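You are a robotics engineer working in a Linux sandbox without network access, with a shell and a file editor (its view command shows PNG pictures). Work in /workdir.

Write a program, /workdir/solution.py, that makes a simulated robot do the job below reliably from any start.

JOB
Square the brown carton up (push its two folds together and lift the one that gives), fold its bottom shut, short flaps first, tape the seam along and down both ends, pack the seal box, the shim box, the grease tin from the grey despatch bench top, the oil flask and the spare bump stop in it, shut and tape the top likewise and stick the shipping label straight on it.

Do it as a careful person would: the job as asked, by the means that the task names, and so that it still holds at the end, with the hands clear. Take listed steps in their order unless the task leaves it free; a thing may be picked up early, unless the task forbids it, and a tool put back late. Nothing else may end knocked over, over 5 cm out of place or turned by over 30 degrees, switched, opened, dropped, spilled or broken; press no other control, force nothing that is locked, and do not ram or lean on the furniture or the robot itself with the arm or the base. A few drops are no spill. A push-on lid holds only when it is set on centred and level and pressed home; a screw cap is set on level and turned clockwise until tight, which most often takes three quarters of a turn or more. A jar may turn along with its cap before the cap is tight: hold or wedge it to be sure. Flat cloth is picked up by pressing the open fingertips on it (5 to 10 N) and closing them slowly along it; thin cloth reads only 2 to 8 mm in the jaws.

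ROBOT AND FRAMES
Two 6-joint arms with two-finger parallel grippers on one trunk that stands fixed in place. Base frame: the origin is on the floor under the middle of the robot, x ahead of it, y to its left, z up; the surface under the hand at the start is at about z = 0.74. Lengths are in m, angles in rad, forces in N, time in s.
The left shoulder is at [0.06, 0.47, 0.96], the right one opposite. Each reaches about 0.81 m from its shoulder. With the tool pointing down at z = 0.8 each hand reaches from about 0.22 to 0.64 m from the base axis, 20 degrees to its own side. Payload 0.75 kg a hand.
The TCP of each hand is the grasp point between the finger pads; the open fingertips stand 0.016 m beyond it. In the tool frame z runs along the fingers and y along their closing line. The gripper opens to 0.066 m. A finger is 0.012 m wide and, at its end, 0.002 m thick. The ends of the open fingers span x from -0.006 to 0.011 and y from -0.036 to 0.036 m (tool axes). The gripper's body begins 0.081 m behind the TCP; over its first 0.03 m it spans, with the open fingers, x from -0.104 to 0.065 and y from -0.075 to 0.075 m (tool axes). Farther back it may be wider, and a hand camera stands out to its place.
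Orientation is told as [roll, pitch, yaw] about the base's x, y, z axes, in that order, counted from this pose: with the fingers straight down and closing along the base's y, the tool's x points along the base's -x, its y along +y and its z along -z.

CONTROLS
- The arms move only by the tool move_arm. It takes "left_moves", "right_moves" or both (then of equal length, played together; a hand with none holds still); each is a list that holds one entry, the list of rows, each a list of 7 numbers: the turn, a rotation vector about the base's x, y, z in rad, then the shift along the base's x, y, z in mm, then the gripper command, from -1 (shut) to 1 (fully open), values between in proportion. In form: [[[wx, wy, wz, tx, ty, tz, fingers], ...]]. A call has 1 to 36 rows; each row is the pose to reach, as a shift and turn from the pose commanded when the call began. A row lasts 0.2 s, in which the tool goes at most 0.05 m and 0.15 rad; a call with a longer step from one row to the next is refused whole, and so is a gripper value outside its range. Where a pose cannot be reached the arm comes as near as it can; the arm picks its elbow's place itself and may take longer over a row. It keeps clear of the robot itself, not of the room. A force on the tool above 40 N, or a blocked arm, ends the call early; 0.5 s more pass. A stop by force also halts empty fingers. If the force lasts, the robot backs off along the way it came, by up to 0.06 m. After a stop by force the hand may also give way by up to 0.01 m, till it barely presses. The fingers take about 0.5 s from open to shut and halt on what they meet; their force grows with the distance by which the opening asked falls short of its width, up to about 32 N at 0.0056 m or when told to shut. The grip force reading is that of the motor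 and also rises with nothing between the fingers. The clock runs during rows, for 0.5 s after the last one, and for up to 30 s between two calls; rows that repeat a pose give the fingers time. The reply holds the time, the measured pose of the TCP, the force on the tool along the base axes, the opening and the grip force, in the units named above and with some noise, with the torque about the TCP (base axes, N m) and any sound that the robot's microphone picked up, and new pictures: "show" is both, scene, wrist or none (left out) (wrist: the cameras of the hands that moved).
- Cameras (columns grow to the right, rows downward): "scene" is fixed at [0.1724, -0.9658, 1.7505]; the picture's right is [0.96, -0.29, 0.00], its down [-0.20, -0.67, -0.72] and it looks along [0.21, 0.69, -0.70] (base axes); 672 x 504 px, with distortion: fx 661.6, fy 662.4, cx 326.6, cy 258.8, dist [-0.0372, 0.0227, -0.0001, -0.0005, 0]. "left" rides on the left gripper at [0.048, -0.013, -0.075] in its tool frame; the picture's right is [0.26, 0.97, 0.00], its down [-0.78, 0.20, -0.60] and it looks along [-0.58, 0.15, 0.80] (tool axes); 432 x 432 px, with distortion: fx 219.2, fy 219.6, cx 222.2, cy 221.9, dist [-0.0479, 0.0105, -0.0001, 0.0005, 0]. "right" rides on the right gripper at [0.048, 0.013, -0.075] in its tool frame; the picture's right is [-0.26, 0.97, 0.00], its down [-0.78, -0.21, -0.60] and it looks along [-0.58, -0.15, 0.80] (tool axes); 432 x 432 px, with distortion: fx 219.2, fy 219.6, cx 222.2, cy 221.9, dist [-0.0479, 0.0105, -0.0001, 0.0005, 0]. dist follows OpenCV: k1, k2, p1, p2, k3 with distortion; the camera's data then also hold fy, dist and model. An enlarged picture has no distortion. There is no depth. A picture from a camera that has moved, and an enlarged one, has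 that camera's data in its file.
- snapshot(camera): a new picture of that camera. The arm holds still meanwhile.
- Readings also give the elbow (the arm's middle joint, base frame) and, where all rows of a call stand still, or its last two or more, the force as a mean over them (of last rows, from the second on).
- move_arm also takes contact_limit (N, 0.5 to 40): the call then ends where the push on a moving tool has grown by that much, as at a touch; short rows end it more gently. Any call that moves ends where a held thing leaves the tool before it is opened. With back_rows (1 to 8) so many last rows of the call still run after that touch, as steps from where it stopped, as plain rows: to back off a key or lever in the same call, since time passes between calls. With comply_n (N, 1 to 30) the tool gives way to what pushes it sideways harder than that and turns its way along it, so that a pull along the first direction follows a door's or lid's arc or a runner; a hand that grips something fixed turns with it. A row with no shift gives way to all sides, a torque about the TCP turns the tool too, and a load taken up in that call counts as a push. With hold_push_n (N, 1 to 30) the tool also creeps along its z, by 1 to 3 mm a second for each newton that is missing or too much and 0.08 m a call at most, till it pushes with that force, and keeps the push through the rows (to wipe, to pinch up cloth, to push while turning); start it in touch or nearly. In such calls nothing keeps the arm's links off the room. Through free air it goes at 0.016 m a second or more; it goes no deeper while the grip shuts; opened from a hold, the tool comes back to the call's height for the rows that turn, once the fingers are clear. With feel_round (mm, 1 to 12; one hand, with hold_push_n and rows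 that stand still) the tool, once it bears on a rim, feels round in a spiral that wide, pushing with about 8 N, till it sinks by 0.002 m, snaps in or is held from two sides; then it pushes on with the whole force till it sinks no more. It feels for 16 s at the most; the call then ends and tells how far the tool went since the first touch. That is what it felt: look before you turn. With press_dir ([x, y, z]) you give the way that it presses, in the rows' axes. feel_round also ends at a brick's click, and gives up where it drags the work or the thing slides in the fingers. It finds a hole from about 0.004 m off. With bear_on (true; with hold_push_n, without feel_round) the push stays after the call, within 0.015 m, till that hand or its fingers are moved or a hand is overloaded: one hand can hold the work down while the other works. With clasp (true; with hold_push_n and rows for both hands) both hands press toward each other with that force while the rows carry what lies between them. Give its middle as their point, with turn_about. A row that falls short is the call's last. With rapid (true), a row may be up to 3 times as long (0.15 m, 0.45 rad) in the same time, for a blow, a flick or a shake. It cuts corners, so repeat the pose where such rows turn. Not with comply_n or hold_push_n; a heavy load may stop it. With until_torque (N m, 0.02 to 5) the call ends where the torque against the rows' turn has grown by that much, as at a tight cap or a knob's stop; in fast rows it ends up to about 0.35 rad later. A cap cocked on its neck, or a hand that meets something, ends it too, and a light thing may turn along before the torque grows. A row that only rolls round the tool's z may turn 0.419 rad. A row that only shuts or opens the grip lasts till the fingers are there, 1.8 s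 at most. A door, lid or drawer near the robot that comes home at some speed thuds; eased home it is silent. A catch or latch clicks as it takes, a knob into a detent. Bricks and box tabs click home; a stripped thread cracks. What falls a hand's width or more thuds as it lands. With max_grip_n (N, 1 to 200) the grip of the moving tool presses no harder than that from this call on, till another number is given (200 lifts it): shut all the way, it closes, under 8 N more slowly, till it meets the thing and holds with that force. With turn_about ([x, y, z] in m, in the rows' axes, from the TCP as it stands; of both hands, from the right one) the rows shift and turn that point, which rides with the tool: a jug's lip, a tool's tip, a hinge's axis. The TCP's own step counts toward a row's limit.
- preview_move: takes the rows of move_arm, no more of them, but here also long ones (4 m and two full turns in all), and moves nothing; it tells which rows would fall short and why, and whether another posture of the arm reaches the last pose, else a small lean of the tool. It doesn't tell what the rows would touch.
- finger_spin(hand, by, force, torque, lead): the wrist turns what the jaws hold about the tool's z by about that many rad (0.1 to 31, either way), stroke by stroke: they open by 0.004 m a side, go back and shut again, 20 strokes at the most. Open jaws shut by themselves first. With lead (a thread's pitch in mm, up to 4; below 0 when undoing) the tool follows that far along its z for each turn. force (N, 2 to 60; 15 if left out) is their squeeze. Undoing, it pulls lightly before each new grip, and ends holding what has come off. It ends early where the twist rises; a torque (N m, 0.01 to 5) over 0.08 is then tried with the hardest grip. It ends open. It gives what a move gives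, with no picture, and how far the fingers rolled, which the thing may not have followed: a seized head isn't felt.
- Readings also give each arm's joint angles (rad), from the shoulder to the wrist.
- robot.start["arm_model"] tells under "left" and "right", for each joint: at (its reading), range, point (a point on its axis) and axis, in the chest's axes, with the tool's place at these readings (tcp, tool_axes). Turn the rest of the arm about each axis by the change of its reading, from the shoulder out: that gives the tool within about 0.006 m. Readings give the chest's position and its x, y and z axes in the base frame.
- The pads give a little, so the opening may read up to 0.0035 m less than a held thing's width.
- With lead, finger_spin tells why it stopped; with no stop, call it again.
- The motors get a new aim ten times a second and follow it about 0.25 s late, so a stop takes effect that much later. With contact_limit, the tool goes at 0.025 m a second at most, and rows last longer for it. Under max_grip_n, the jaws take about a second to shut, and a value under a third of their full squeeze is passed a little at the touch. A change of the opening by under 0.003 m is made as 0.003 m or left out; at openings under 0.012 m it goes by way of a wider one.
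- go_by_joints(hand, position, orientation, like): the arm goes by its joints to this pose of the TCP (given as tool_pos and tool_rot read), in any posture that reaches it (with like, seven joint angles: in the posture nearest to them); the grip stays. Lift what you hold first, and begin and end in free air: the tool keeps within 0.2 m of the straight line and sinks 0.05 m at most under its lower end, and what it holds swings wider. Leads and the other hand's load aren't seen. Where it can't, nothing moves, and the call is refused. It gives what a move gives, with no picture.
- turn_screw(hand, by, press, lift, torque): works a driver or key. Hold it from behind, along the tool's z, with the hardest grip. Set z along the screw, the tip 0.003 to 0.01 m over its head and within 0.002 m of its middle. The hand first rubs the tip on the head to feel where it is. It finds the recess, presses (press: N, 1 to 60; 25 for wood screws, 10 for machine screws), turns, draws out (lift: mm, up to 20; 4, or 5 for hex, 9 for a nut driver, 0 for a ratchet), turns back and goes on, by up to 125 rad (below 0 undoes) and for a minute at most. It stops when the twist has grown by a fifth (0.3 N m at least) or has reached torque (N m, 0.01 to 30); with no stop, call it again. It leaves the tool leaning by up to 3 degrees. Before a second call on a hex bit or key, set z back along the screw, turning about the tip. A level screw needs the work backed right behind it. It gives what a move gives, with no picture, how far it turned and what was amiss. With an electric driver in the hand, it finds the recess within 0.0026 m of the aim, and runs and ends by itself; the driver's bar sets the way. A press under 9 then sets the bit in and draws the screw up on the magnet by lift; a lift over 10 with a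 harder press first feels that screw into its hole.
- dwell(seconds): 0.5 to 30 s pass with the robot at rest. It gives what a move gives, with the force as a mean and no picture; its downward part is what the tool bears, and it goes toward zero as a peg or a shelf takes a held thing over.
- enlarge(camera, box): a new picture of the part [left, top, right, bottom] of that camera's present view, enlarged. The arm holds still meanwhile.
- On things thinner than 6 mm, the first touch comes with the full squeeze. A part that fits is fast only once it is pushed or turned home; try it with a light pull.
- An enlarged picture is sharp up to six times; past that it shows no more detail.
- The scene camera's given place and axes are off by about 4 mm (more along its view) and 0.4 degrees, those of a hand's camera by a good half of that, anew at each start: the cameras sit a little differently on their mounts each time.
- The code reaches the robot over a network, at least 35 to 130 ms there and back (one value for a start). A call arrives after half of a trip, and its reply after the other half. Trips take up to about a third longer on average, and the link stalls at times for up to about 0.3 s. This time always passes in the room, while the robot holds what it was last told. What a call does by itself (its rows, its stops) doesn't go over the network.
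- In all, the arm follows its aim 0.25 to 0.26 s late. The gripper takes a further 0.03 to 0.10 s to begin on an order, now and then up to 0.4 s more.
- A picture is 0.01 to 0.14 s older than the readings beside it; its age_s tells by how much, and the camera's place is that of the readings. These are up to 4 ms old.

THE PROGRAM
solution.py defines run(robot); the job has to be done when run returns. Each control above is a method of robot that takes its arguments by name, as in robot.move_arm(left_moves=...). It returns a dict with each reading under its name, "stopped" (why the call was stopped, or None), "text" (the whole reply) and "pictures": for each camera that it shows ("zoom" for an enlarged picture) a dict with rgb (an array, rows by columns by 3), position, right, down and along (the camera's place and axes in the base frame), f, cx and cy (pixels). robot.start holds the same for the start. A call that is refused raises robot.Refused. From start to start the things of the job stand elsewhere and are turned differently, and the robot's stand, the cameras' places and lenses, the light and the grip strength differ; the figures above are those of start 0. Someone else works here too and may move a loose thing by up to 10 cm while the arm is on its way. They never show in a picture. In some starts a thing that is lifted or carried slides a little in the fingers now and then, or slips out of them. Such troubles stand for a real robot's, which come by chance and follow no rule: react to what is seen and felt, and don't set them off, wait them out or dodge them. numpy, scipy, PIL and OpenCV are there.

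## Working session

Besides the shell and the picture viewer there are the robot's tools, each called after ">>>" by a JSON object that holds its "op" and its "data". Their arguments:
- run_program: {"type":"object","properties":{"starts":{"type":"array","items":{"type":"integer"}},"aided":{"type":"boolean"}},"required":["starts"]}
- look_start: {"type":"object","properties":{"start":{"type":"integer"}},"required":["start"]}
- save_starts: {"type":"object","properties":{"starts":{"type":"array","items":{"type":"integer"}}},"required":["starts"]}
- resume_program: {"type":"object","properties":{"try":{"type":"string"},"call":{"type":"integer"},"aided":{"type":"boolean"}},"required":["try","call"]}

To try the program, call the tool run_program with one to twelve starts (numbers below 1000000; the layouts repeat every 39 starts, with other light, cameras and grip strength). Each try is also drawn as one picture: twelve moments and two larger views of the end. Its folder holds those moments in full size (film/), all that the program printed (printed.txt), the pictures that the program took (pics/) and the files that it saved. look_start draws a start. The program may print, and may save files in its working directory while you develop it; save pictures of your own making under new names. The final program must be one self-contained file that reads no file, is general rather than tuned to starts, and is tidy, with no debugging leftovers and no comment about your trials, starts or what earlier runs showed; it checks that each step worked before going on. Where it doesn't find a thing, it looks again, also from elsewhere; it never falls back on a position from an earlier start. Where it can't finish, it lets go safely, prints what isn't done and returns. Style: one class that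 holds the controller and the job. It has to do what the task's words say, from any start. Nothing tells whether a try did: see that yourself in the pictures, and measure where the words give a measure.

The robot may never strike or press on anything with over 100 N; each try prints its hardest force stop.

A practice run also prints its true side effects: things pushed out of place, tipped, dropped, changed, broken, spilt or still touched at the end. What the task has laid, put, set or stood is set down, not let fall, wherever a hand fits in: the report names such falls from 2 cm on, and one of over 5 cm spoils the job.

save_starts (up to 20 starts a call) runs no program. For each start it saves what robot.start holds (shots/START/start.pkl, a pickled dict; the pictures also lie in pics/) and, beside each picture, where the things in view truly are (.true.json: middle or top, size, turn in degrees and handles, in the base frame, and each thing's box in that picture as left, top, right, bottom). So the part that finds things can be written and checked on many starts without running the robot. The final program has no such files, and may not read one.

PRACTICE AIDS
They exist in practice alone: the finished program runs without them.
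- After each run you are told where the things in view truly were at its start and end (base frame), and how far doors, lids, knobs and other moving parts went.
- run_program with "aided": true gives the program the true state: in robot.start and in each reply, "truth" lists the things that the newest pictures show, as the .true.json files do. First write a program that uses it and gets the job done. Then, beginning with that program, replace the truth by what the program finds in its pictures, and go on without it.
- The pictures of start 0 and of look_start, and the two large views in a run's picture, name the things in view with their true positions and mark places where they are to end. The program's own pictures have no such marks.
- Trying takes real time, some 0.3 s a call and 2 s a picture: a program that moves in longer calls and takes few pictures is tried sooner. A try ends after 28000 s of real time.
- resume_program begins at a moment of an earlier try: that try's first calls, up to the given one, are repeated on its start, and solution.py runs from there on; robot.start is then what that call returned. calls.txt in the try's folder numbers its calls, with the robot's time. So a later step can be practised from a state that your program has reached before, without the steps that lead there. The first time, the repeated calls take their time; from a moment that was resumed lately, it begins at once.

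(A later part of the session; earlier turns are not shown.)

>>> {"op": "run_program", "data": {"starts": [187,142,125,126,127,129,130,134,138,146]}}

```text
start 187: the program ran to its end; ended at 1481 s after 817 calls; force stops 0; side effects: none; picture: runs/165_start187/film.png
truly, at the start (base frame, m): brown carton middle [0.337, -0.04, 0.742], turned -69.0 degrees; seal box middle [0.333, 0.176, 0.756], turned 134.0 degrees; brown carton inside top [0.295, -0.056, 0.828], turned -69.0 degrees; shim box middle [0.325, 0.276, 0.751], turned 116.0 degrees; grease tin middle [0.429, 0.298, 0.753], turned 110.0 degrees; oil flask middle [0.394, 0.41, 0.755], turned 146.0 degrees; spare bump stop middle [0.428, 0.221, 0.76], turned 98.0 degrees; shipping label middle [0.586, 0.221, 0.815], turned -87.0 degrees; brown carton left wall middle [0.325, -0.007, 0.749], turned to 2.0 degrees (shut 90.0, open 0.0); brown carton left bottom flap middle [0.24, -0.039, 0.749], turned to 0.0 degrees (shut 90.0, open 0.0); brown carton front bottom flap middle [0.249, -0.073, 0.742], turned to 0.0 degrees (shut 90.0, open 0.0); brown carton left top flap middle [0.409, 0.024, 0.749], turned to 0.0 degrees (shut 90.0, open 0.0); brown carton front top flap middle [0.425, -0.007, 0.742], turned to 0.0 degrees (shut 90.0, open 0.0); brown carton back wall middle [0.397, -0.199, 0.752], turned to 178.0 degrees (shut 90.0, open 0.0); brown carton back bottom flap middle [0.309, -0.232, 0.752], turned to 0.0 degrees (shut 90.0, open 0.0); brown carton back top flap middle [0.485, -0.166, 0.752], turned to 0.0 degrees (shut 90.0, open 0.0)
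truly, at the end (base frame, m): brown carton middle [0.39, -0.002, 0.792], turned -33.0 degrees; shipping label middle [0.362, -0.04, 0.845], turned -121.0 degrees; brown carton left top flap middle [0.28, -0.032, 0.839], turned to 90.0 degrees (shut 90.0, open 0.0); red tape gun middle [0.439, -0.408, 0.769], turned -17.0 degrees; brown carton left wall middle [0.243, -0.01, 0.792], turned to 88.2 degrees (shut 90.0, open 0.0); brown carton front top flap middle [0.367, -0.038, 0.843], turned to 90.3 degrees (shut 90.0, open 0.0); brown carton back top flap middle [0.324, -0.114, 0.843], turned to 90.2 degrees (shut 90.0, open 0.0); brown carton back wall middle [0.3, -0.15, 0.792], turned to 91.8 degrees (shut 90.0, open 0.0)
truly, parts that move: brown carton left wall turns from 90 (shut) to 0 (open) degrees: 2 at the start, 2 to 135 on the way, 88.2 at the end; brown carton left bottom flap turns from 90 (shut) to 0 (open) degrees: 0 at the start, 0 to 144.9 on the way, 89.7 at the end; brown carton front bottom flap turns from 90 (shut) to 0 (open) degrees: 0 at the start, 0 to 90.3 on the way, 90 at the end; brown carton left top flap turns from 90 (shut) to 0 (open) degrees: 0 at the start, 0 to 146 on the way, 90 at the end; brown carton front top flap turns from 90 (shut) to 0 (open) degrees: 0 at the start, -25.1 to 90.3 on the way, 90.3 at the end; brown carton back wall turns from 90 (shut) to 0 (open) degrees: 178 at the start, 45 to 178 on the way, 91.8 at the end; brown carton back bottom flap turns from 90 (shut) to 0 (open) degrees: 0 at the start, 0 to 90.4 on the way, 90 at the end; brown carton back top flap turns from 90 (shut) to 0 (open) degrees: 0 at the start, -18.1 to 90.3 on the way, 90.2 at the end
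At 681 s: the tape does not cover the seam and both ends.
The carton is packed, taped and labelled.

start 142: the program ran to its end; ended at 647 s after 417 calls; force stops 0; side effects: none; picture: runs/165_start142/film.png
truly, at the start (base frame, m): seal box middle [0.442, 0.228, 0.756], turned -107.0 degrees; brown carton inside top [0.479, -0.172, 0.828], turned -84.0 degrees; shim box middle [0.398, 0.067, 0.751], turned -97.0 degrees; grease tin middle [0.484, 0.124, 0.753], turned -28.0 degrees; oil flask middle [0.558, 0.219, 0.755], turned 172.0 degrees; spare bump stop middle [0.541, 0.007, 0.76], turned 117.0 degrees; shipping label middle [0.674, 0.161, 0.815], turned -79.0 degrees; brown carton left bottom flap middle [0.431, -0.142, 0.749], turned to 0.0 degrees (shut 90.0, open 0.0); brown carton front bottom flap middle [0.43, -0.177, 0.742], turned to 0.0 degrees (shut 90.0, open 0.0); brown carton left wall middle [0.52, -0.133, 0.749], turned to 2.0 degrees (shut 90.0, open 0.0); brown carton back bottom flap middle [0.447, -0.346, 0.752], turned to 0.0 degrees (shut 90.0, open 0.0); brown carton right bottom flap middle [0.455, -0.381, 0.745], turned to -0.0 degrees (shut 90.0, open 0.0); brown carton back wall middle [0.541, -0.337, 0.752], turned to 178.0 degrees (shut 90.0, open 0.0); brown carton left top flap middle [0.61, -0.124, 0.749], turned to 0.0 degrees (shut 90.0, open 0.0); brown carton front top flap middle [0.617, -0.158, 0.742], turned to 0.0 degrees (shut 90.0, open 0.0); brown carton right wall middle [0.544, -0.372, 0.745], turned to 2.0 degrees (shut 90.0, open 0.0)
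truly, at the end (base frame, m): seal box middle [0.481, 0.303, 0.756], turned -23.0 degrees; brown carton inside top [0.479, -0.172, 0.828], turned -84.0 degrees; shim box middle [0.37, 0.304, 0.751], turned 11.0 degrees; grease tin middle [0.59, 0.304, 0.753], turned -47.0 degrees; oil flask middle [0.558, 0.219, 0.755], turned 172.0 degrees; spare bump stop middle [0.528, 0.162, 0.76], turned -146.0 degrees; shipping label middle [0.674, 0.161, 0.815], turned -79.0 degrees; brown carton right bottom flap middle [0.455, -0.381, 0.745], turned to -0.0 degrees (shut 90.0, open 0.0); brown carton back bottom flap middle [0.447, -0.346, 0.752], turned to 0.0 degrees (shut 90.0, open 0.0); brown carton right wall middle [0.544, -0.372, 0.745], turned to 2.0 degrees (shut 90.0, open 0.0); brown carton back wall middle [0.541, -0.337, 0.752], turned to 178.0 degrees (shut 90.0, open 0.0)
truly, parts that move: brown carton left bottom flap turns from 90 (shut) to 0 (open) degrees: 0 at the start, 0 to 0 on the way, 0 at the end; brown carton front bottom flap turns from 90 (shut) to 0 (open) degrees: 0 at the start, 0 to 0 on the way, 0 at the end; brown carton left wall turns from 90 (shut) to 0 (open) degrees: 2 at the start, 2 to 2 on the way, 2 at the end; brown carton back bottom flap turns from 90 (shut) to 0 (open) degrees: 0 at the start, 0 to 0 on the way, 0 at the end; brown carton right bottom flap turns from 90 (shut) to 0 (open) degrees: -0 at the start, -0 to -0 on the way, -0 at the end; brown carton back wall turns from 90 (shut) to 0 (open) degrees: 178 at the start, 178 to 178 on the way, 178 at the end; brown carton left top flap turns from 90 (shut) to 0 (open) degrees: 0 at the start, 0 to 0 on the way, 0 at the end; brown carton front top flap turns from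 90 (shut) to 0 (open) degrees: 0 at the start, 0 to 0 on the way, 0 at the end
At 313 s: the shim box is still in the way.
At 386 s: a move was stopped (stopped in row 5 (left hand): the held thing left the tool; the commanded pose is now the measured one).
At 424 s: the shim box is still in the way.
At 525 s: the shim box is still in the way.
At 636 s: the shim box is still in the way.
Giving up (Trouble('the shim box is still in the way')). Not done: make room on the bench; square the carton up; stand it up; fold the bottom's short flaps; shut and tape the bottom; put the tape gun back; turn the carton over; pack the seal box; pack the shim box; pack the grease tin; pack the oil flask; pack the spare bump stop; fold the top's short flaps; shut and tape the top; stick the label on; put the tape gun back

start 125: the program ran to its end; ended at 1354 s after 741 calls; force stops 0; side effects: none; picture: runs/165_start125/film.png
truly, at the start (base frame, m): brown carton middle [0.314, -0.144, 0.742], turned -96.0 degrees; seal box middle [0.284, 0.192, 0.756], turned -138.0 degrees; brown carton inside top [0.27, -0.139, 0.828], turned -96.0 degrees; shim box middle [0.235, 0.035, 0.751], turned -69.0 degrees; grease tin middle [0.405, 0.28, 0.753], turned 92.0 degrees; oil flask middle [0.378, 0.087, 0.755], turned 34.0 degrees; spare bump stop middle [0.488, -0.004, 0.76], turned -83.0 degrees; shipping label middle [0.591, 0.041, 0.815], turned -102.0 degrees; brown carton front top flap middle [0.408, -0.153, 0.742], turned to 0.0 degrees (shut 90.0, open 0.0); brown carton left top flap middle [0.407, -0.118, 0.749], turned to 0.0 degrees (shut 90.0, open 0.0); brown carton left wall middle [0.318, -0.109, 0.749], turned to 2.0 degrees (shut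 90.0, open 0.0); brown carton back top flap middle [0.391, -0.322, 0.752], turned to 0.0 degrees (shut 90.0, open 0.0); brown carton back wall middle [0.297, -0.313, 0.752], turned to 178.0 degrees (shut 90.0, open 0.0); brown carton right wall middle [0.294, -0.348, 0.745], turned to 2.0 degrees (shut 90.0, open 0.0); brown carton front bottom flap middle [0.221, -0.134, 0.742], turned to 0.0 degrees (shut 90.0, open 0.0); brown carton left bottom flap middle [0.228, -0.1, 0.749], turned to 0.0 degrees (shut 90.0, open 0.0)
truly, at the end (base frame, m): brown carton middle [0.419, -0.036, 0.792], turned -37.0 degrees; shipping label middle [0.392, -0.072, 0.845], turned -127.0 degrees; red tape gun middle [0.413, -0.604, 0.769], turned 9.0 degrees; brown carton left top flap middle [0.307, -0.059, 0.839], turned to 90.0 degrees (shut 90.0, open 0.0); brown carton left wall middle [0.272, -0.034, 0.792], turned to 88.1 degrees (shut 90.0, open 0.0); brown carton front top flap middle [0.393, -0.071, 0.843], turned to 90.3 degrees (shut 90.0, open 0.0); brown carton back wall middle [0.319, -0.178, 0.792], turned to 91.9 degrees (shut 90.0, open 0.0); brown carton back top flap middle [0.345, -0.144, 0.843], turned to 90.2 degrees (shut 90.0, open 0.0); brown carton right top flap middle [0.431, -0.156, 0.839], turned to 90.0 degrees (shut 90.0, open 0.0)
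truly, parts that move: brown carton front top flap turns from 90 (shut) to 0 (open) degrees: 0 at the start, -23 to 90.3 on the way, 90.3 at the end; brown carton left top flap turns from 90 (shut) to 0 (open) degrees: 0 at the start, 0 to 145.6 on the way, 90 at the end; brown carton left wall turns from 90 (shut) to 0 (open) degrees: 2 at the start, 2 to 135 on the way, 88.1 at the end; brown carton back top flap turns from 90 (shut) to 0 (open) degrees: 0 at the start, -18 to 90.3 on the way, 90.2 at the end; brown carton back wall turns from 90 (shut) to 0 (open) degrees: 178 at the start, 45 to 178 on the way, 91.9 at the end; brown carton right wall turns from 90 (shut) to 0 (open) degrees: 2 at the start, 2 to 135 on the way, 88.1 at the end; brown carton front bottom flap turns from 90 (shut) to 0 (open) degrees: 0 at the start, 0 to 90.3 on the way, 90 at the end; brown carton left bottom flap turns from 90 (shut) to 0 (open) degrees: 0 at the start, 0 to 146.6 on the way, 89.7 at the end
At 196 s: a move was stopped (stopped in row 5 (left hand): the held thing left the tool; the commanded pose is now the measured one).
At 237 s: a move was stopped (stopped in row 5 (left hand): the held thing left the tool; the commanded pose is now the measured one).
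The carton is packed, taped and labelled.

start 126: the program ran to its end; ended at 1210 s after 687 calls; force stops 0; side effects: none; picture: runs/165_start126/film.png
truly, at the start (base frame, m): brown carton middle [0.347, -0.178, 0.742], turned -63.0 degrees; seal box middle [0.31, 0.251, 0.756], turned 157.0 degrees; brown carton inside top [0.307, -0.199, 0.828], turned -63.0 degrees; shim box middle [0.421, 0.069, 0.751], turned 169.0 degrees; grease tin middle [0.317, 0.006, 0.753], turned 47.0 degrees; oil flask middle [0.269, 0.107, 0.755], turned -98.0 degrees; spare bump stop middle [0.555, -0.026, 0.76], turned 141.0 degrees; shipping label middle [0.514, 0.166, 0.815], turned -99.0 degrees; brown carton left wall middle [0.331, -0.147, 0.749], turned to 2.0 degrees (shut 90.0, open 0.0); brown carton left bottom flap middle [0.251, -0.188, 0.749], turned to 0.0 degrees (shut 90.0, open 0.0); brown carton front bottom flap middle [0.263, -0.221, 0.742], turned to 0.0 degrees (shut 90.0, open 0.0); brown carton back wall middle [0.424, -0.329, 0.752], turned to 178.0 degrees (shut 90.0, open 0.0); brown carton left top flap middle [0.411, -0.106, 0.749], turned to 0.0 degrees (shut 90.0, open 0.0); brown carton front top flap middle [0.43, -0.135, 0.742], turned to 0.0 degrees (shut 90.0, open 0.0); brown carton back bottom flap middle [0.341, -0.372, 0.752], turned to 0.0 degrees (shut 90.0, open 0.0); brown carton back top flap middle [0.508, -0.287, 0.752], turned to 0.0 degrees (shut 90.0, open 0.0)
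truly, at the end (base frame, m): brown carton middle [0.414, -0.034, 0.792], turned -37.0 degrees; shipping label middle [0.384, -0.072, 0.845], turned -127.0 degrees; red tape gun middle [0.393, -0.643, 0.769], turned 0.0 degrees; brown carton left top flap middle [0.302, -0.057, 0.839], turned to 90.0 degrees (shut 90.0, open 0.0); brown carton left wall middle [0.266, -0.032, 0.792], turned to 88.0 degrees (shut 90.0, open 0.0); brown carton front top flap middle [0.388, -0.068, 0.843], turned to 90.3 degrees (shut 90.0, open 0.0); label feeder middle [0.54, 0.163, 0.777], turned -99.0 degrees; brown carton back wall middle [0.314, -0.176, 0.792], turned to 92.0 degrees (shut 90.0, open 0.0); brown carton back top flap middle [0.34, -0.142, 0.843], turned to 90.2 degrees (shut 90.0, open 0.0); brown carton right top flap middle [0.426, -0.153, 0.839], turned to 90.0 degrees (shut 90.0, open 0.0)
truly, parts that move: brown carton left wall turns from 90 (shut) to 0 (open) degrees: 2 at the start, 2 to 135 on the way, 88 at the end; brown carton left bottom flap turns from 90 (shut) to 0 (open) degrees: 0 at the start, 0 to 146 on the way, 89.7 at the end; brown carton front bottom flap turns from 90 (shut) to 0 (open) degrees: 0 at the start, 0 to 90.3 on the way, 90 at the end; brown carton back wall turns from 90 (shut) to 0 (open) degrees: 178 at the start, 45 to 178 on the way, 92 at the end; brown carton left top flap turns from 90 (shut) to 0 (open) degrees: 0 at the start, 0 to 145.8 on the way, 90 at the end; brown carton front top flap turns from 90 (shut) to 0 (open) degrees: 0 at the start, -25.1 to 90.3 on the way, 90.3 at the end; brown carton back bottom flap turns from 90 (shut) to 0 (open) degrees: 0 at the start, 0 to 90.3 on the way, 90.1 at the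 end; brown carton back top flap turns from 90 (shut) to 0 (open) degrees: 0 at the start, -19.2 to 90.3 on the way, 90.2 at the end
At 728 s: a move was stopped (stopped in row 5 (left hand): the held thing left the tool; the commanded pose is now the measured one).
The carton is packed, taped and labelled.

start 127: the program ran to its end; ended at 1459 s after 823 calls; force stops 0; side effects: none; picture: runs/165_start127/film.png
truly, at the start (base frame, m): brown carton middle [0.333, -0.234, 0.742], turned -80.0 degrees; seal box middle [0.242, 0.132, 0.756], turned -160.0 degrees; brown carton inside top [0.289, -0.241, 0.828], turned -80.0 degrees; shim box middle [0.345, -0.036, 0.751], turned -68.0 degrees; grease tin middle [0.538, -0.109, 0.753], turned 70.0 degrees; oil flask middle [0.335, 0.212, 0.755], turned 178.0 degrees; spare bump stop middle [0.382, 0.117, 0.76], turned 4.0 degrees; shipping label middle [0.474, 0.017, 0.815], turned -75.0 degrees; brown carton back wall middle [0.362, -0.401, 0.752], turned to 178.0 degrees (shut 90.0, open 0.0); brown carton back top flap middle [0.454, -0.385, 0.752], turned to 0.0 degrees (shut 90.0, open 0.0); label feeder middle [0.499, 0.024, 0.777], turned -75.0 degrees; brown carton right wall middle [0.368, -0.436, 0.745], turned to 2.0 degrees (shut 90.0, open 0.0); brown carton right top flap middle [0.456, -0.42, 0.745], turned to -0.0 degrees (shut 90.0, open 0.0); brown carton back bottom flap middle [0.269, -0.417, 0.752], turned to 0.0 degrees (shut 90.0, open 0.0); brown carton right bottom flap middle [0.279, -0.451, 0.745], turned to -0.0 degrees (shut 90.0, open 0.0); brown carton front top flap middle [0.425, -0.218, 0.742], turned to 0.0 degrees (shut 90.0, open 0.0)
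truly, at the end (base frame, m): brown carton middle [0.391, -0.107, 0.792], turned -37.0 degrees; shipping label middle [0.361, -0.146, 0.845], turned -126.0 degrees; red tape gun middle [0.389, -0.604, 0.769], turned 22.0 degrees; brown carton back top flap middle [0.317, -0.214, 0.843], turned to 90.2 degrees (shut 90.0, open 0.0); brown carton back wall middle [0.291, -0.248, 0.792], turned to 91.9 degrees (shut 90.0, open 0.0); brown carton right top flap middle [0.403, -0.226, 0.839], turned to 90.0 degrees (shut 90.0, open 0.0); brown carton right wall middle [0.438, -0.251, 0.792], turned to 88.1 degrees (shut 90.0, open 0.0); brown carton left top flap middle [0.279, -0.129, 0.839], turned to 90.0 degrees (shut 90.0, open 0.0); brown carton front top flap middle [0.365, -0.141, 0.843], turned to 90.3 degrees (shut 90.0, open 0.0); label feeder middle [0.499, 0.024, 0.777], turned -75.0 degrees; brown carton left wall middle [0.244, -0.104, 0.792], turned to 88.1 degrees (shut 90.0, open 0.0)
truly, parts that move: brown carton back wall turns from 90 (shut) to 0 (open) degrees: 178 at the start, 45 to 178 on the way, 91.9 at the end; brown carton back top flap turns from 90 (shut) to 0 (open) degrees: 0 at the start, -16.7 to 90.3 on the way, 90.2 at the end; brown carton right wall turns from 90 (shut) to 0 (open) degrees: 2 at the start, 2 to 135 on the way, 88.1 at the end; brown carton right top flap turns from 90 (shut) to 0 (open) degrees: -0 at the start, -0 to 143.7 on the way, 90 at the end; brown carton back bottom flap turns from 90 (shut) to 0 (open) degrees: 0 at the start, 0 to 90.4 on the way, 90 at the end; brown carton right bottom flap turns from 90 (shut) to 0 (open) degrees: -0 at the start, -0 to 158.3 on the way, 89.8 at the end; brown carton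 front top flap turns from 90 (shut) to 0 (open) degrees: 0 at the start, -23.4 to 90.3 on the way, 90.3 at the end; brown carton left top flap turns from 90 (shut) to 0 (open) degrees: 0 at the start, 0 to 146.5 on the way, 90 at the end
At 788 s: a move was stopped (stopped in row 5 (left hand): the held thing left the tool; the commanded pose is now the measured one).
The carton is packed, taped and labelled.

start 129: the program ran to its end; ended at 1180 s after 633 calls; force stops 0; side effects: none; picture: runs/165_start129/film.png
truly, at the start (base frame, m): brown carton middle [0.393, -0.043, 0.742], turned -109.0 degrees; seal box middle [0.37, 0.384, 0.756], turned 96.0 degrees; brown carton inside top [0.351, -0.029, 0.828], turned -109.0 degrees; shim box middle [0.231, 0.133, 0.751], turned 71.0 degrees; grease tin middle [0.39, 0.162, 0.753], turned 116.0 degrees; oil flask middle [0.443, 0.287, 0.755], turned -93.0 degrees; spare bump stop middle [0.238, 0.268, 0.76], turned -1.0 degrees; shipping label middle [0.554, 0.245, 0.815], turned -72.0 degrees; label feeder middle [0.579, 0.253, 0.777], turned -72.0 degrees; brown carton left bottom flap middle [0.32, 0.019, 0.749], turned to 0.0 degrees (shut 90.0, open 0.0); brown carton front bottom flap middle [0.305, -0.013, 0.742], turned to 0.0 degrees (shut 90.0, open 0.0); brown carton left wall middle [0.405, -0.01, 0.749], turned to 2.0 degrees (shut 90.0, open 0.0); brown carton back bottom flap middle [0.249, -0.173, 0.752], turned to 0.0 degrees (shut 90.0, open 0.0); brown carton back wall middle [0.338, -0.204, 0.752], turned to 178.0 degrees (shut 90.0, open 0.0); brown carton left top flap middle [0.49, -0.039, 0.749], turned to 0.0 degrees (shut 90.0, open 0.0); brown carton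 front top flap middle [0.482, -0.074, 0.742], turned to 0.0 degrees (shut 90.0, open 0.0)
truly, at the end (base frame, m): brown carton middle [0.414, -0.03, 0.792], turned -37.0 degrees; shipping label middle [0.383, -0.066, 0.845], turned -128.0 degrees; red tape gun middle [0.46, -0.495, 0.769], turned 8.0 degrees; brown carton left top flap middle [0.301, -0.053, 0.839], turned to 90.0 degrees (shut 90.0, open 0.0); brown carton left wall middle [0.266, -0.028, 0.792], turned to 88.1 degrees (shut 90.0, open 0.0); brown carton front top flap middle [0.388, -0.065, 0.843], turned to 90.3 degrees (shut 90.0, open 0.0); brown carton back wall middle [0.313, -0.172, 0.792], turned to 91.9 degrees (shut 90.0, open 0.0); brown carton back top flap middle [0.339, -0.138, 0.843], turned to 90.2 degrees (shut 90.0, open 0.0); brown carton right top flap middle [0.425, -0.15, 0.839], turned to 90.0 degrees (shut 90.0, open 0.0); label feeder middle [0.579, 0.253, 0.777], turned -72.0 degrees
truly, parts that move: brown carton left bottom flap turns from 90 (shut) to 0 (open) degrees: 0 at the start, 0 to 145.3 on the way, 89.8 at the end; brown carton front bottom flap turns from 90 (shut) to 0 (open) degrees: 0 at the start, 0 to 90.3 on the way, 90.1 at the end; brown carton left wall turns from 90 (shut) to 0 (open) degrees: 2 at the start, 2 to 135 on the way, 88.1 at the end; brown carton back bottom flap turns from 90 (shut) to 0 (open) degrees: 0 at the start, 0 to 90.4 on the way, 90 at the end; brown carton back wall turns from 90 (shut) to 0 (open) degrees: 178 at the start, 45 to 178 on the way, 91.9 at the end; brown carton left top flap turns from 90 (shut) to 0 (open) degrees: 0 at the start, 0 to 145.2 on the way, 90 at the end; brown carton front top flap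 turns from 90 (shut) to 0 (open) degrees: 0 at the start, -24.1 to 90.3 on the way, 90.3 at the end; brown carton back top flap turns from 90 (shut) to 0 (open) degrees: 0 at the start, -18.6 to 90.3 on the way, 90.2 at the end
The carton is packed, taped and labelled.

start 130: the program ran to its end; ended at 1240 s after 687 calls; force stops 0; side effects: none; picture: runs/165_start130/film.png
truly, at the start (base frame, m): brown carton middle [0.381, -0.169, 0.742], turned -85.0 degrees; seal box middle [0.324, 0.148, 0.756], turned 119.0 degrees; brown carton inside top [0.337, -0.173, 0.828], turned -85.0 degrees; shim box middle [0.248, -0.003, 0.751], turned -48.0 degrees; grease tin middle [0.373, 0.048, 0.753], turned 84.0 degrees; oil flask middle [0.386, 0.292, 0.755], turned -157.0 degrees; spare bump stop middle [0.423, 0.144, 0.76], turned 160.0 degrees; shipping label middle [0.525, 0.125, 0.815], turned -79.0 degrees; brown carton back wall middle [0.395, -0.339, 0.752], turned to 178.0 degrees (shut 90.0, open 0.0); brown carton back top flap middle [0.489, -0.331, 0.752], turned to 0.0 degrees (shut 90.0, open 0.0); brown carton front top flap middle [0.475, -0.162, 0.742], turned to 0.0 degrees (shut 90.0, open 0.0); brown carton left wall middle [0.378, -0.134, 0.749], turned to 2.0 degrees (shut 90.0, open 0.0); brown carton left top flap middle [0.468, -0.127, 0.749], turned to 0.0 degrees (shut 90.0, open 0.0); brown carton right wall middle [0.398, -0.374, 0.745], turned to 2.0 degrees (shut 90.0, open 0.0); brown carton right top flap middle [0.488, -0.366, 0.745], turned to -0.0 degrees (shut 90.0, open 0.0); brown carton back bottom flap middle [0.302, -0.347, 0.752], turned to 0.0 degrees (shut 90.0, open 0.0)
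truly, at the end (base frame, m): brown carton middle [0.405, -0.027, 0.792], turned -36.0 degrees; shipping label middle [0.374, -0.065, 0.845], turned -127.0 degrees; red tape gun middle [0.387, -0.563, 0.769], turned 20.0 degrees; brown carton left top flap middle [0.293, -0.051, 0.839], turned to 90.0 degrees (shut 90.0, open 0.0); brown carton left wall middle [0.257, -0.027, 0.792], turned to 88.0 degrees (shut 90.0, open 0.0); brown carton front top flap middle [0.379, -0.062, 0.843], turned to 90.3 degrees (shut 90.0, open 0.0); brown carton back wall middle [0.306, -0.171, 0.792], turned to 92.0 degrees (shut 90.0, open 0.0); brown carton back top flap middle [0.332, -0.136, 0.843], turned to 90.2 degrees (shut 90.0, open 0.0); label feeder middle [0.55, 0.13, 0.777], turned -79.0 degrees; brown carton right top flap middle [0.418, -0.147, 0.839], turned to 90.0 degrees (shut 90.0, open 0.0)
truly, parts that move: brown carton back wall turns from 90 (shut) to 0 (open) degrees: 178 at the start, 45 to 178 on the way, 92 at the end; brown carton back top flap turns from 90 (shut) to 0 (open) degrees: 0 at the start, -19.8 to 90.3 on the way, 90.2 at the end; brown carton front top flap turns from 90 (shut) to 0 (open) degrees: 0 at the start, -24.1 to 90.3 on the way, 90.3 at the end; brown carton left wall turns from 90 (shut) to 0 (open) degrees: 2 at the start, 2 to 135 on the way, 88 at the end; brown carton left top flap turns from 90 (shut) to 0 (open) degrees: 0 at the start, 0 to 146.2 on the way, 90 at the end; brown carton right wall turns from 90 (shut) to 0 (open) degrees: 2 at the start, 2 to 135 on the way, 88 at the end; brown carton right top flap turns from 90 (shut) to 0 (open) degrees: -0 at the start, -0.1 to 143.6 on the way, 90 at the end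; brown carton back bottom flap turns from 90 (shut) to 0 (open) degrees: 0 at the start, 0 to 90.4 on the way, 90.1 at the end
The carton is packed, taped and labelled.

start 134: the program ran to its end; ended at 1272 s after 706 calls; force stops 0; side effects: none; picture: runs/165_start134/film.png
truly, at the start (base frame, m): brown carton middle [0.422, -0.196, 0.742], turned -73.0 degrees; seal box middle [0.316, 0.242, 0.756], turned 58.0 degrees; brown carton inside top [0.379, -0.209, 0.828], turned -73.0 degrees; shim box middle [0.359, 0.013, 0.751], turned -83.0 degrees; grease tin middle [0.376, 0.144, 0.753], turned 166.0 degrees; oil flask middle [0.45, 0.245, 0.755], turned 27.0 degrees; spare bump stop middle [0.452, 0.023, 0.76], turned -79.0 degrees; shipping label middle [0.538, 0.075, 0.815], turned -84.0 degrees; brown carton left bottom flap middle [0.326, -0.188, 0.749], turned to 0.0 degrees (shut 90.0, open 0.0); brown carton front bottom flap middle [0.332, -0.223, 0.742], turned to 0.0 degrees (shut 90.0, open 0.0); brown carton left wall middle [0.412, -0.162, 0.749], turned to 2.0 degrees (shut 90.0, open 0.0); brown carton back bottom flap middle [0.381, -0.386, 0.752], turned to 0.0 degrees (shut 90.0, open 0.0); brown carton back wall middle [0.471, -0.359, 0.752], turned to 178.0 degrees (shut 90.0, open 0.0); brown carton left top flap middle [0.498, -0.137, 0.749], turned to 0.0 degrees (shut 90.0, open 0.0); brown carton front top flap middle [0.512, -0.169, 0.742], turned to 0.0 degrees (shut 90.0, open 0.0); brown carton right bottom flap middle [0.395, -0.418, 0.745], turned to -0.0 degrees (shut 90.0, open 0.0)
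truly, at the end (base frame, m): brown carton middle [0.392, -0.044, 0.792], turned -16.0 degrees; shipping label middle [0.379, -0.088, 0.845], turned -105.0 degrees; red tape gun middle [0.435, -0.595, 0.769], turned -7.0 degrees; brown carton back wall middle [0.349, -0.212, 0.792], turned to 91.9 degrees (shut 90.0, open 0.0); brown carton back top flap middle [0.361, -0.171, 0.843], turned to 90.2 degrees (shut 90.0, open 0.0); brown carton front top flap middle [0.38, -0.086, 0.843], turned to 90.3 degrees (shut 90.0, open 0.0); brown carton left top flap middle [0.295, -0.105, 0.839], turned to 90.0 degrees (shut 90.0, open 0.0); brown carton right top flap middle [0.446, -0.151, 0.839], turned to 90.0 degrees (shut 90.0, open 0.0); brown carton left wall middle [0.253, -0.095, 0.792], turned to 88.1 degrees (shut 90.0, open 0.0); label feeder middle [0.564, 0.078, 0.777], turned -84.0 degrees
truly, parts that move: brown carton left bottom flap turns from 90 (shut) to 0 (open) degrees: 0 at the start, 0 to 147 on the way, 89.7 at the end; brown carton front bottom flap turns from 90 (shut) to 0 (open) degrees: 0 at the start, -0.1 to 90.3 on the way, 90.1 at the end; brown carton left wall turns from 90 (shut) to 0 (open) degrees: 2 at the start, 2 to 135 on the way, 88.1 at the end; brown carton back bottom flap turns from 90 (shut) to 0 (open) degrees: 0 at the start, 0 to 90.3 on the way, 90.1 at the end; brown carton back wall turns from 90 (shut) to 0 (open) degrees: 178 at the start, 45 to 178 on the way, 91.9 at the end; brown carton left top flap turns from 90 (shut) to 0 (open) degrees: 0 at the start, 0 to 146.1 on the way, 90 at the end; brown carton front top flap turns from 90 (shut) to 0 (open) degrees: 0 at the start, -24 to 90.3 on the way, 90.3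 at the end; brown carton right bottom flap turns from 90 (shut) to 0 (open) degrees: -0 at the start, -0 to 153.5 on the way, 89.7 at the end
The carton is packed, taped and labelled.

start 138: the program ran to its end; ended at 1133 s after 638 calls; force stops 0; side effects: none; picture: runs/165_start138/film.png
truly, at the start (base frame, m): brown carton middle [0.37, -0.065, 0.742], turned -90.0 degrees; seal box middle [0.255, 0.235, 0.756], turned -87.0 degrees; brown carton inside top [0.325, -0.065, 0.828], turned -90.0 degrees; shim box middle [0.565, 0.08, 0.751], turned 93.0 degrees; grease tin middle [0.33, 0.135, 0.753], turned -80.0 degrees; oil flask middle [0.34, 0.243, 0.755], turned -93.0 degrees; spare bump stop middle [0.433, 0.264, 0.76], turned -16.0 degrees; shipping label middle [0.525, 0.195, 0.815], turned -90.0 degrees; brown carton left bottom flap middle [0.28, -0.03, 0.749], turned to 0.0 degrees (shut 90.0, open 0.0); brown carton front bottom flap middle [0.276, -0.065, 0.742], turned to 0.0 degrees (shut 90.0, open 0.0); brown carton left wall middle [0.37, -0.03, 0.749], turned to 2.0 degrees (shut 90.0, open 0.0); label feeder middle [0.551, 0.195, 0.777], turned -90.0 degrees; brown carton left top flap middle [0.46, -0.03, 0.749], turned to 0.0 degrees (shut 90.0, open 0.0); brown carton back bottom flap middle [0.276, -0.235, 0.752], turned to 0.0 degrees (shut 90.0, open 0.0); brown carton front top flap middle [0.464, -0.065, 0.742], turned to 0.0 degrees (shut 90.0, open 0.0); brown carton back wall middle [0.37, -0.235, 0.752], turned to 178.0 degrees (shut 90.0, open 0.0)
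truly, at the end (base frame, m): brown carton middle [0.414, -0.04, 0.792], turned -37.0 degrees; shipping label middle [0.384, -0.077, 0.845], turned -126.0 degrees; red tape gun middle [0.399, -0.5, 0.769], turned 9.0 degrees; brown carton left top flap middle [0.302, -0.064, 0.839], turned to 90.0 degrees (shut 90.0, open 0.0); brown carton left wall middle [0.266, -0.039, 0.792], turned to 88.1 degrees (shut 90.0, open 0.0); brown carton front top flap middle [0.388, -0.075, 0.843], turned to 90.3 degrees (shut 90.0, open 0.0); brown carton back wall middle [0.315, -0.183, 0.792], turned to 91.9 degrees (shut 90.0, open 0.0); brown carton back top flap middle [0.34, -0.148, 0.843], turned to 90.2 degrees (shut 90.0, open 0.0); label feeder middle [0.551, 0.195, 0.777], turned -90.0 degrees; brown carton right top flap middle [0.427, -0.16, 0.839], turned to 90.0 degrees (shut 90.0, open 0.0)
truly, parts that move: brown carton left bottom flap turns from 90 (shut) to 0 (open) degrees: 0 at the start, 0 to 147.1 on the way, 89.7 at the end; brown carton front bottom flap turns from 90 (shut) to 0 (open) degrees: 0 at the start, 0 to 90.3 on the way, 90 at the end; brown carton left wall turns from 90 (shut) to 0 (open) degrees: 2 at the start, 2 to 135 on the way, 88.1 at the end; brown carton left top flap turns from 90 (shut) to 0 (open) degrees: 0 at the start, 0 to 145.7 on the way, 90 at the end; brown carton back bottom flap turns from 90 (shut) to 0 (open) degrees: 0 at the start, 0 to 90.3 on the way, 90.1 at the end; brown carton front top flap turns from 90 (shut) to 0 (open) degrees: 0 at the start, -24.8 to 90.3 on the way, 90.3 at the end; brown carton back wall turns from 90 (shut) to 0 (open) degrees: 178 at the start, 45 to 178 on the way, 91.9 at the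 end; brown carton back top flap turns from 90 (shut) to 0 (open) degrees: 0 at the start, -17.5 to 90.3 on the way, 90.2 at the end
The carton is packed, taped and labelled.

start 146: the program ran to its end; ended at 1386 s after 766 calls; force stops 0; side effects: none; picture: runs/165_start146/film.png
truly, at the start (base frame, m): brown carton middle [0.447, -0.183, 0.742], turned -104.0 degrees; seal box middle [0.255, 0.135, 0.756], turned -87.0 degrees; brown carton inside top [0.404, -0.173, 0.828], turned -104.0 degrees; shim box middle [0.221, -0.031, 0.751], turned -7.0 degrees; grease tin middle [0.293, 0.045, 0.753], turned -126.0 degrees; oil flask middle [0.416, 0.108, 0.755], turned -147.0 degrees; spare bump stop middle [0.257, 0.223, 0.76], turned 48.0 degrees; shipping label middle [0.525, 0.095, 0.815], turned -90.0 degrees; brown carton back wall middle [0.407, -0.348, 0.752], turned to 178.0 degrees (shut 90.0, open 0.0); brown carton back bottom flap middle [0.316, -0.326, 0.752], turned to 0.0 degrees (shut 90.0, open 0.0); brown carton front bottom flap middle [0.356, -0.161, 0.742], turned to 0.0 degrees (shut 90.0, open 0.0); brown carton left wall middle [0.456, -0.149, 0.749], turned to 2.0 degrees (shut 90.0, open 0.0); brown carton left bottom flap middle [0.368, -0.128, 0.749], turned to 0.0 degrees (shut 90.0, open 0.0); brown carton right wall middle [0.399, -0.383, 0.745], turned to 2.0 degrees (shut 90.0, open 0.0); brown carton right bottom flap middle [0.311, -0.361, 0.745], turned to -0.0 degrees (shut 90.0, open 0.0); brown carton back top flap middle [0.498, -0.371, 0.752], turned to 0.0 degrees (shut 90.0, open 0.0)
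truly, at the end (base frame, m): brown carton middle [0.397, -0.044, 0.792], turned -31.0 degrees; shipping label middle [0.372, -0.081, 0.845], turned -120.0 degrees; red tape gun middle [0.398, -0.609, 0.769], turned 6.0 degrees; brown carton back wall middle [0.313, -0.196, 0.792], turned to 91.9 degrees (shut 90.0, open 0.0); brown carton back top flap middle [0.335, -0.159, 0.843], turned to 90.2 degrees (shut 90.0, open 0.0); brown carton left top flap middle [0.288, -0.079, 0.839], turned to 90.0 degrees (shut 90.0, open 0.0); brown carton left wall middle [0.25, -0.058, 0.792], turned to 88.1 degrees (shut 90.0, open 0.0); brown carton front top flap middle [0.375, -0.081, 0.843], turned to 90.3 degrees (shut 90.0, open 0.0); brown carton right top flap middle [0.422, -0.162, 0.839], turned to 90.0 degrees (shut 90.0, open 0.0); label feeder middle [0.551, 0.095, 0.777], turned -90.0 degrees; brown carton right wall middle [0.46, -0.183, 0.792], turned to 88.1 degrees (shut 90.0, open 0.0)
truly, parts that move: brown carton back wall turns from 90 (shut) to 0 (open) degrees: 178 at the start, 45 to 178 on the way, 91.9 at the end; brown carton back bottom flap turns from 90 (shut) to 0 (open) degrees: 0 at the start, -0.3 to 90.3 on the way, 90.1 at the end; brown carton front bottom flap turns from 90 (shut) to 0 (open) degrees: 0 at the start, -0.3 to 90.3 on the way, 90 at the end; brown carton left wall turns from 90 (shut) to 0 (open) degrees: 2 at the start, 2 to 135 on the way, 88.1 at the end; brown carton left bottom flap turns from 90 (shut) to 0 (open) degrees: 0 at the start, 0 to 147 on the way, 89.7 at the end; brown carton right wall turns from 90 (shut) to 0 (open) degrees: 2 at the start, 2 to 135 on the way, 88.1 at the end; brown carton right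 bottom flap turns from 90 (shut) to 0 (open) degrees: -0 at the start, -0.1 to 157 on the way, 89.7 at the end; brown carton back top flap turns from 90 (shut) to 0 (open) degrees: 0 at the start, -19.9 to 90.3 on the way, 90.2 at the end
At 1047 s: a move was stopped (stopped in row 14 (right hand): the held thing left the tool; the commanded pose is now the measured one).
The carton is packed, taped and labelled.
```

```bash
cd /workdir && cmp final.py solution.py && echo same && cat tmp/vf.py && ls -d */ | head -30
```

```text
same
"""vf.py RUN... : bottom tape (2 views), contents, top tape (2 views), label"""
import sys,glob,os,re,cv2,numpy as np
rows=[]; S=250
for run in sys.argv[1:]:
    F=sorted((int(os.path.basename(f).split('_')[0]),os.path.basename(f).split('_')[1][0],f) for f in glob.glob(f'/workdir/runs/{run}/pics/*.png') if re.fullmatch(r'\d+_(left|right|scene)\.png',os.path.basename(f)))
    w=''.join(c for _,c,_ in F)
    T=[m.start()+3 for m in re.finditer('(?=lrsrls)',w)]
    pick=[]
    if T:
        top=T[-1]; items=[m.start()+1 for m in re.finditer('(?=lls)',w[:top])]
        items=[i for i in items if w[i+2:i+5]=='lrs'][-1:]
        bot=[t for t in T if items and t<items[0]][-1:]
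        pick=[*(bot and [bot[0],bot[0]+1] or [0,0]),*(items or [0]),top,top+1,len(w)-3]
    I=[]
    for i in pick:
        im=cv2.imread(F[i][2])[0:310,61:371]; im=cv2.resize(im,(S,S),interpolation=cv2.INTER_AREA); cv2.putText(im,f'{run[9:]}:{F[i][0]}',(4,16),0,.5,(0,255,255),1); I.append(im)
    if I: rows.append(np.hstack(I))
cv2.imwrite('/workdir/tmp/m1.png',np.vstack(rows))
__pycache__/
dev/
pics/
runs/
shots/
src/
src_before_tidy/
start0/
tmp/
```

```bash
cd /workdir && python3 tmp/vf.py 165_start187 165_start125 165_start126 && ls -la tmp/m1.png
```

```text
-rw-r--r-- 1 agent agent 1648226 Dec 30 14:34 tmp/m1.png
```

View /workdir/tmp/m1.png

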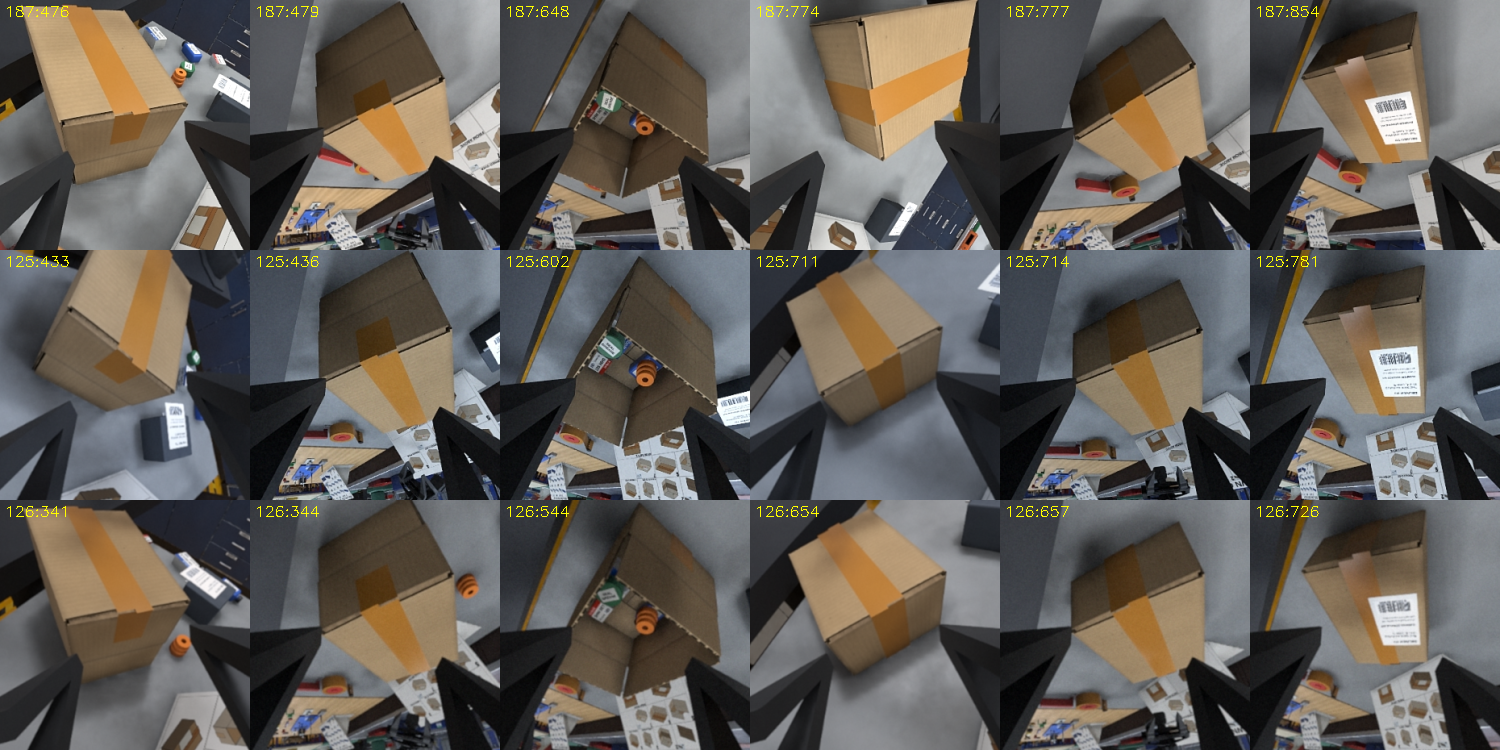

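```bash
cd /workdir && cat runs/165_start142/printed.txt | tail -60; ls runs/165_start142; grep -n "def make_room" -A90 src/*.py | head -200
```

```text
At 313 s: the shim box is still in the way.
At 386 s: a move was stopped (stopped in row 5 (left hand): the held thing left the tool; the commanded pose is now the measured one).
At 424 s: the shim box is still in the way.
At 525 s: the shim box is still in the way.
At 636 s: the shim box is still in the way.
Giving up (Trouble('the shim box is still in the way')). Not done: make room on the bench; square the carton up; stand it up; fold the bottom's short flaps; shut and tape the bottom; put the tape gun back; turn the carton over; pack the seal box; pack the shim box; pack the grease tin; pack the oil flask; pack the spare bump stop; fold the top's short flaps; shut and tape the top; stick the label on; put the tape gun back
calls.txt
film
film.png
pics
printed.txt
solution.py
```

```bash
cd /workdir && python3 tmp/vf.py 165_start127 165_start129 165_start130 && cp tmp/m1.png tmp/m2.png && python3 tmp/vf.py 165_start134 165_start138 165_start146 && cp tmp/m1.png tmp/m3.png; grep -n "still in the way" -B75 -A12 solution.py | head -220
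```

```text
1597-        worth = np.minimum(free, 0.035) + final * np.minimum(away, 0.04) - (0.1 if final else 1) * np.abs(far - 0.35)
1598-        for k in sorted(np.nonzero(usable)[0], key=lambda k: -worth[k])[:60]:
1599-            home = bearing(spots[k] - shoulder(hand)) - bearing(-grasp[:, 0])
1600-            for turn in (0, 0.7, -0.7, 1.5, -1.5, 2.3, -2.3):
1601-                place = standing(*spots[k, :2], home + turn, 0)
1602-                if self.merit(hand, place @ grasp, blocks) > 0.006 and (not final or self.ready(name, place, 0.005)):
1603-                    return place
1604-        return None
1605-
1606-    def park(self, name):
1607-        """Moves an item out of the work's way, or at least towards the left arm."""
1608-        self.spot(name)
1609-        if self.ready(name, self.places[name]):
1610-            return
1611-        leans = {"left": [SLOTS[name][1], 10, 25, 40, 50, 0, -10, -20], "right": [45, 30, 15, 0, -10]}
1612-        for final, hand in product((True, False), SIDE):
1613-            for grasp in self.grasps(name, hand, self.places[name], leans[hand], self.around(name))[:4]:
1614-                place = self.parking(name, hand, grasp, final)
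1615-                if place is not None:
1616-                    self.withdraw(OTHER[hand])
1617-                    self.take_item(name, hand, lambda seen: self.checked(name, hand, seen, grasp))
1618-                    return self.set_down(hand, place)
1619-        self.draw_out(name, np.arange(0, 360, 15) * DEG)
1620-        self.spot(name)
1621-
1622-    def draw_out(self, name, ways):
1623-        """Draws an item's top along by a fingertip, the freest of these ways: a flat one slides, a tall one tips."""
1624-        place, balls = self.places[name], np.array(thing_balls(name))
1625-        others = [block for other, block in self.blocks.items() if other not in (name, "bench")]
1626-
1627-        def worth(step):
1628-            middles = apply(place, balls[:, :3]) + np.array([0.2, 0.5, 1])[:, None, None] * step
1629-            gaps = np.min([block_gap(block, middles) - balls[:, 3] for block in others], axis=(0, 2))
1630-            inside = min(middles[-1, :, 0].min() - self.near_edge, self.left_edge - middles[-1, :, 1].max()) - 0.035
1631-            far = np.linalg.norm(middles[-1].mean(axis=0) - shoulder("left"))
1632-            return np.minimum(gaps, 0.03).sum() + 10 * min(inside, 0) - 0.2 * far
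1633-
1634-        step = max((0.05 * heading(angle) for angle in ways), key=worth)
1635-        top = apply(place, (self.shapes[name][2] + 0.001) * Z)
1636-        touches = [(hand, tip_pose(top, slope(heading(bearing(top - shoulder(hand)) + aside), dip * DEG), -Z))
1637-                   for hand, dip, aside in product(SIDE, (80, 65, 50), (0, 0.6, -0.6, 1.2, -1.2))]
1638-        merits = [min(0.004, *(self.merit(hand, frame, self.around(name)) for frame in (touch, shifted(touch, step))))
1639-                  for hand, touch in touches]
1640-        if max(merits) < -0.008:
1641-            raise Trouble(f"there is no way to move the {name} aside")
1642-        hand, touch = touches[np.argmax(merits)]
1643-        self.withdraw(OTHER[hand])
1644-        self.press_along(grip=-1, **{hand: [touch, shifted(touch, step)]})
1645-        self.places[name] = shifted(place, step)
1646-
1647-    def trace(self, name):
1648-        """Looks how an item lies that may have fallen, and tips it over if it stands on a narrow side."""
1649-        for _ in range(7):
1650-            last = self.places[name]
1651-            place = self.spot(name, fallen=True)
1652-            if np.linalg.norm((place - last)[:3, 3]) < 0.03:
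1653-                if self.shapes[name][2] < THINGS[name][2] + 0.005:
1654-                    return
1655-                self.draw_out(name, bearing(place[:, 1]) + np.array([0, np.pi]))
1656-        raise Trouble(f"the {name} does not come to lie flat")
1657-
1658-    def checked(self, name, hand, place, grasp):
1659-        if self.merit(hand, place @ grasp, self.around(name)) < -0.006:
1660-            raise Trouble(f"the {name} cannot be gripped as planned")
1661-        return grasp
1662-
1663-    def clear_bench(self):
1664-        """Moves aside the items that are in the work's way or that could not be packed from where they are."""
1665-        for _ in range(4):
1666-            names = [name for name in SLOTS if not self.ready(name, self.places[name])]
1667-            for name in sorted(names, key=lambda name: -self.places[name][1, 3]):
1668-                with suppress(Trouble):
1669-                    self.attempt(self.park, name, tries=1)
1670-        for name in SLOTS:
1671-            if self.spare_room(name, self.places[name]) < 0:
1672:                raise Trouble(f"the {name} is still in the way")
1673-
1674-    # ------------------------------------------------------------ squaring the carton
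1675-
1676-    def left_fold(self):
1677-        return self.carton @ inverse(lying(np.eye(4), self.corner))
1678-
1679-    def crowding(self, frames, corner):
1680-        """By how much, summed over these frames, the carton comes too near to what stands fast."""
1681-        points = np.array([carton_points(frame, corner, self.flaps) for frame in frames])
1682-        return sum(np.maximum(0.03 - block_gap(self.blocks[name], points).min(axis=1), 0).sum() for name in FIXTURES)
1683-
1684-    def drag_way(self, aim):
```

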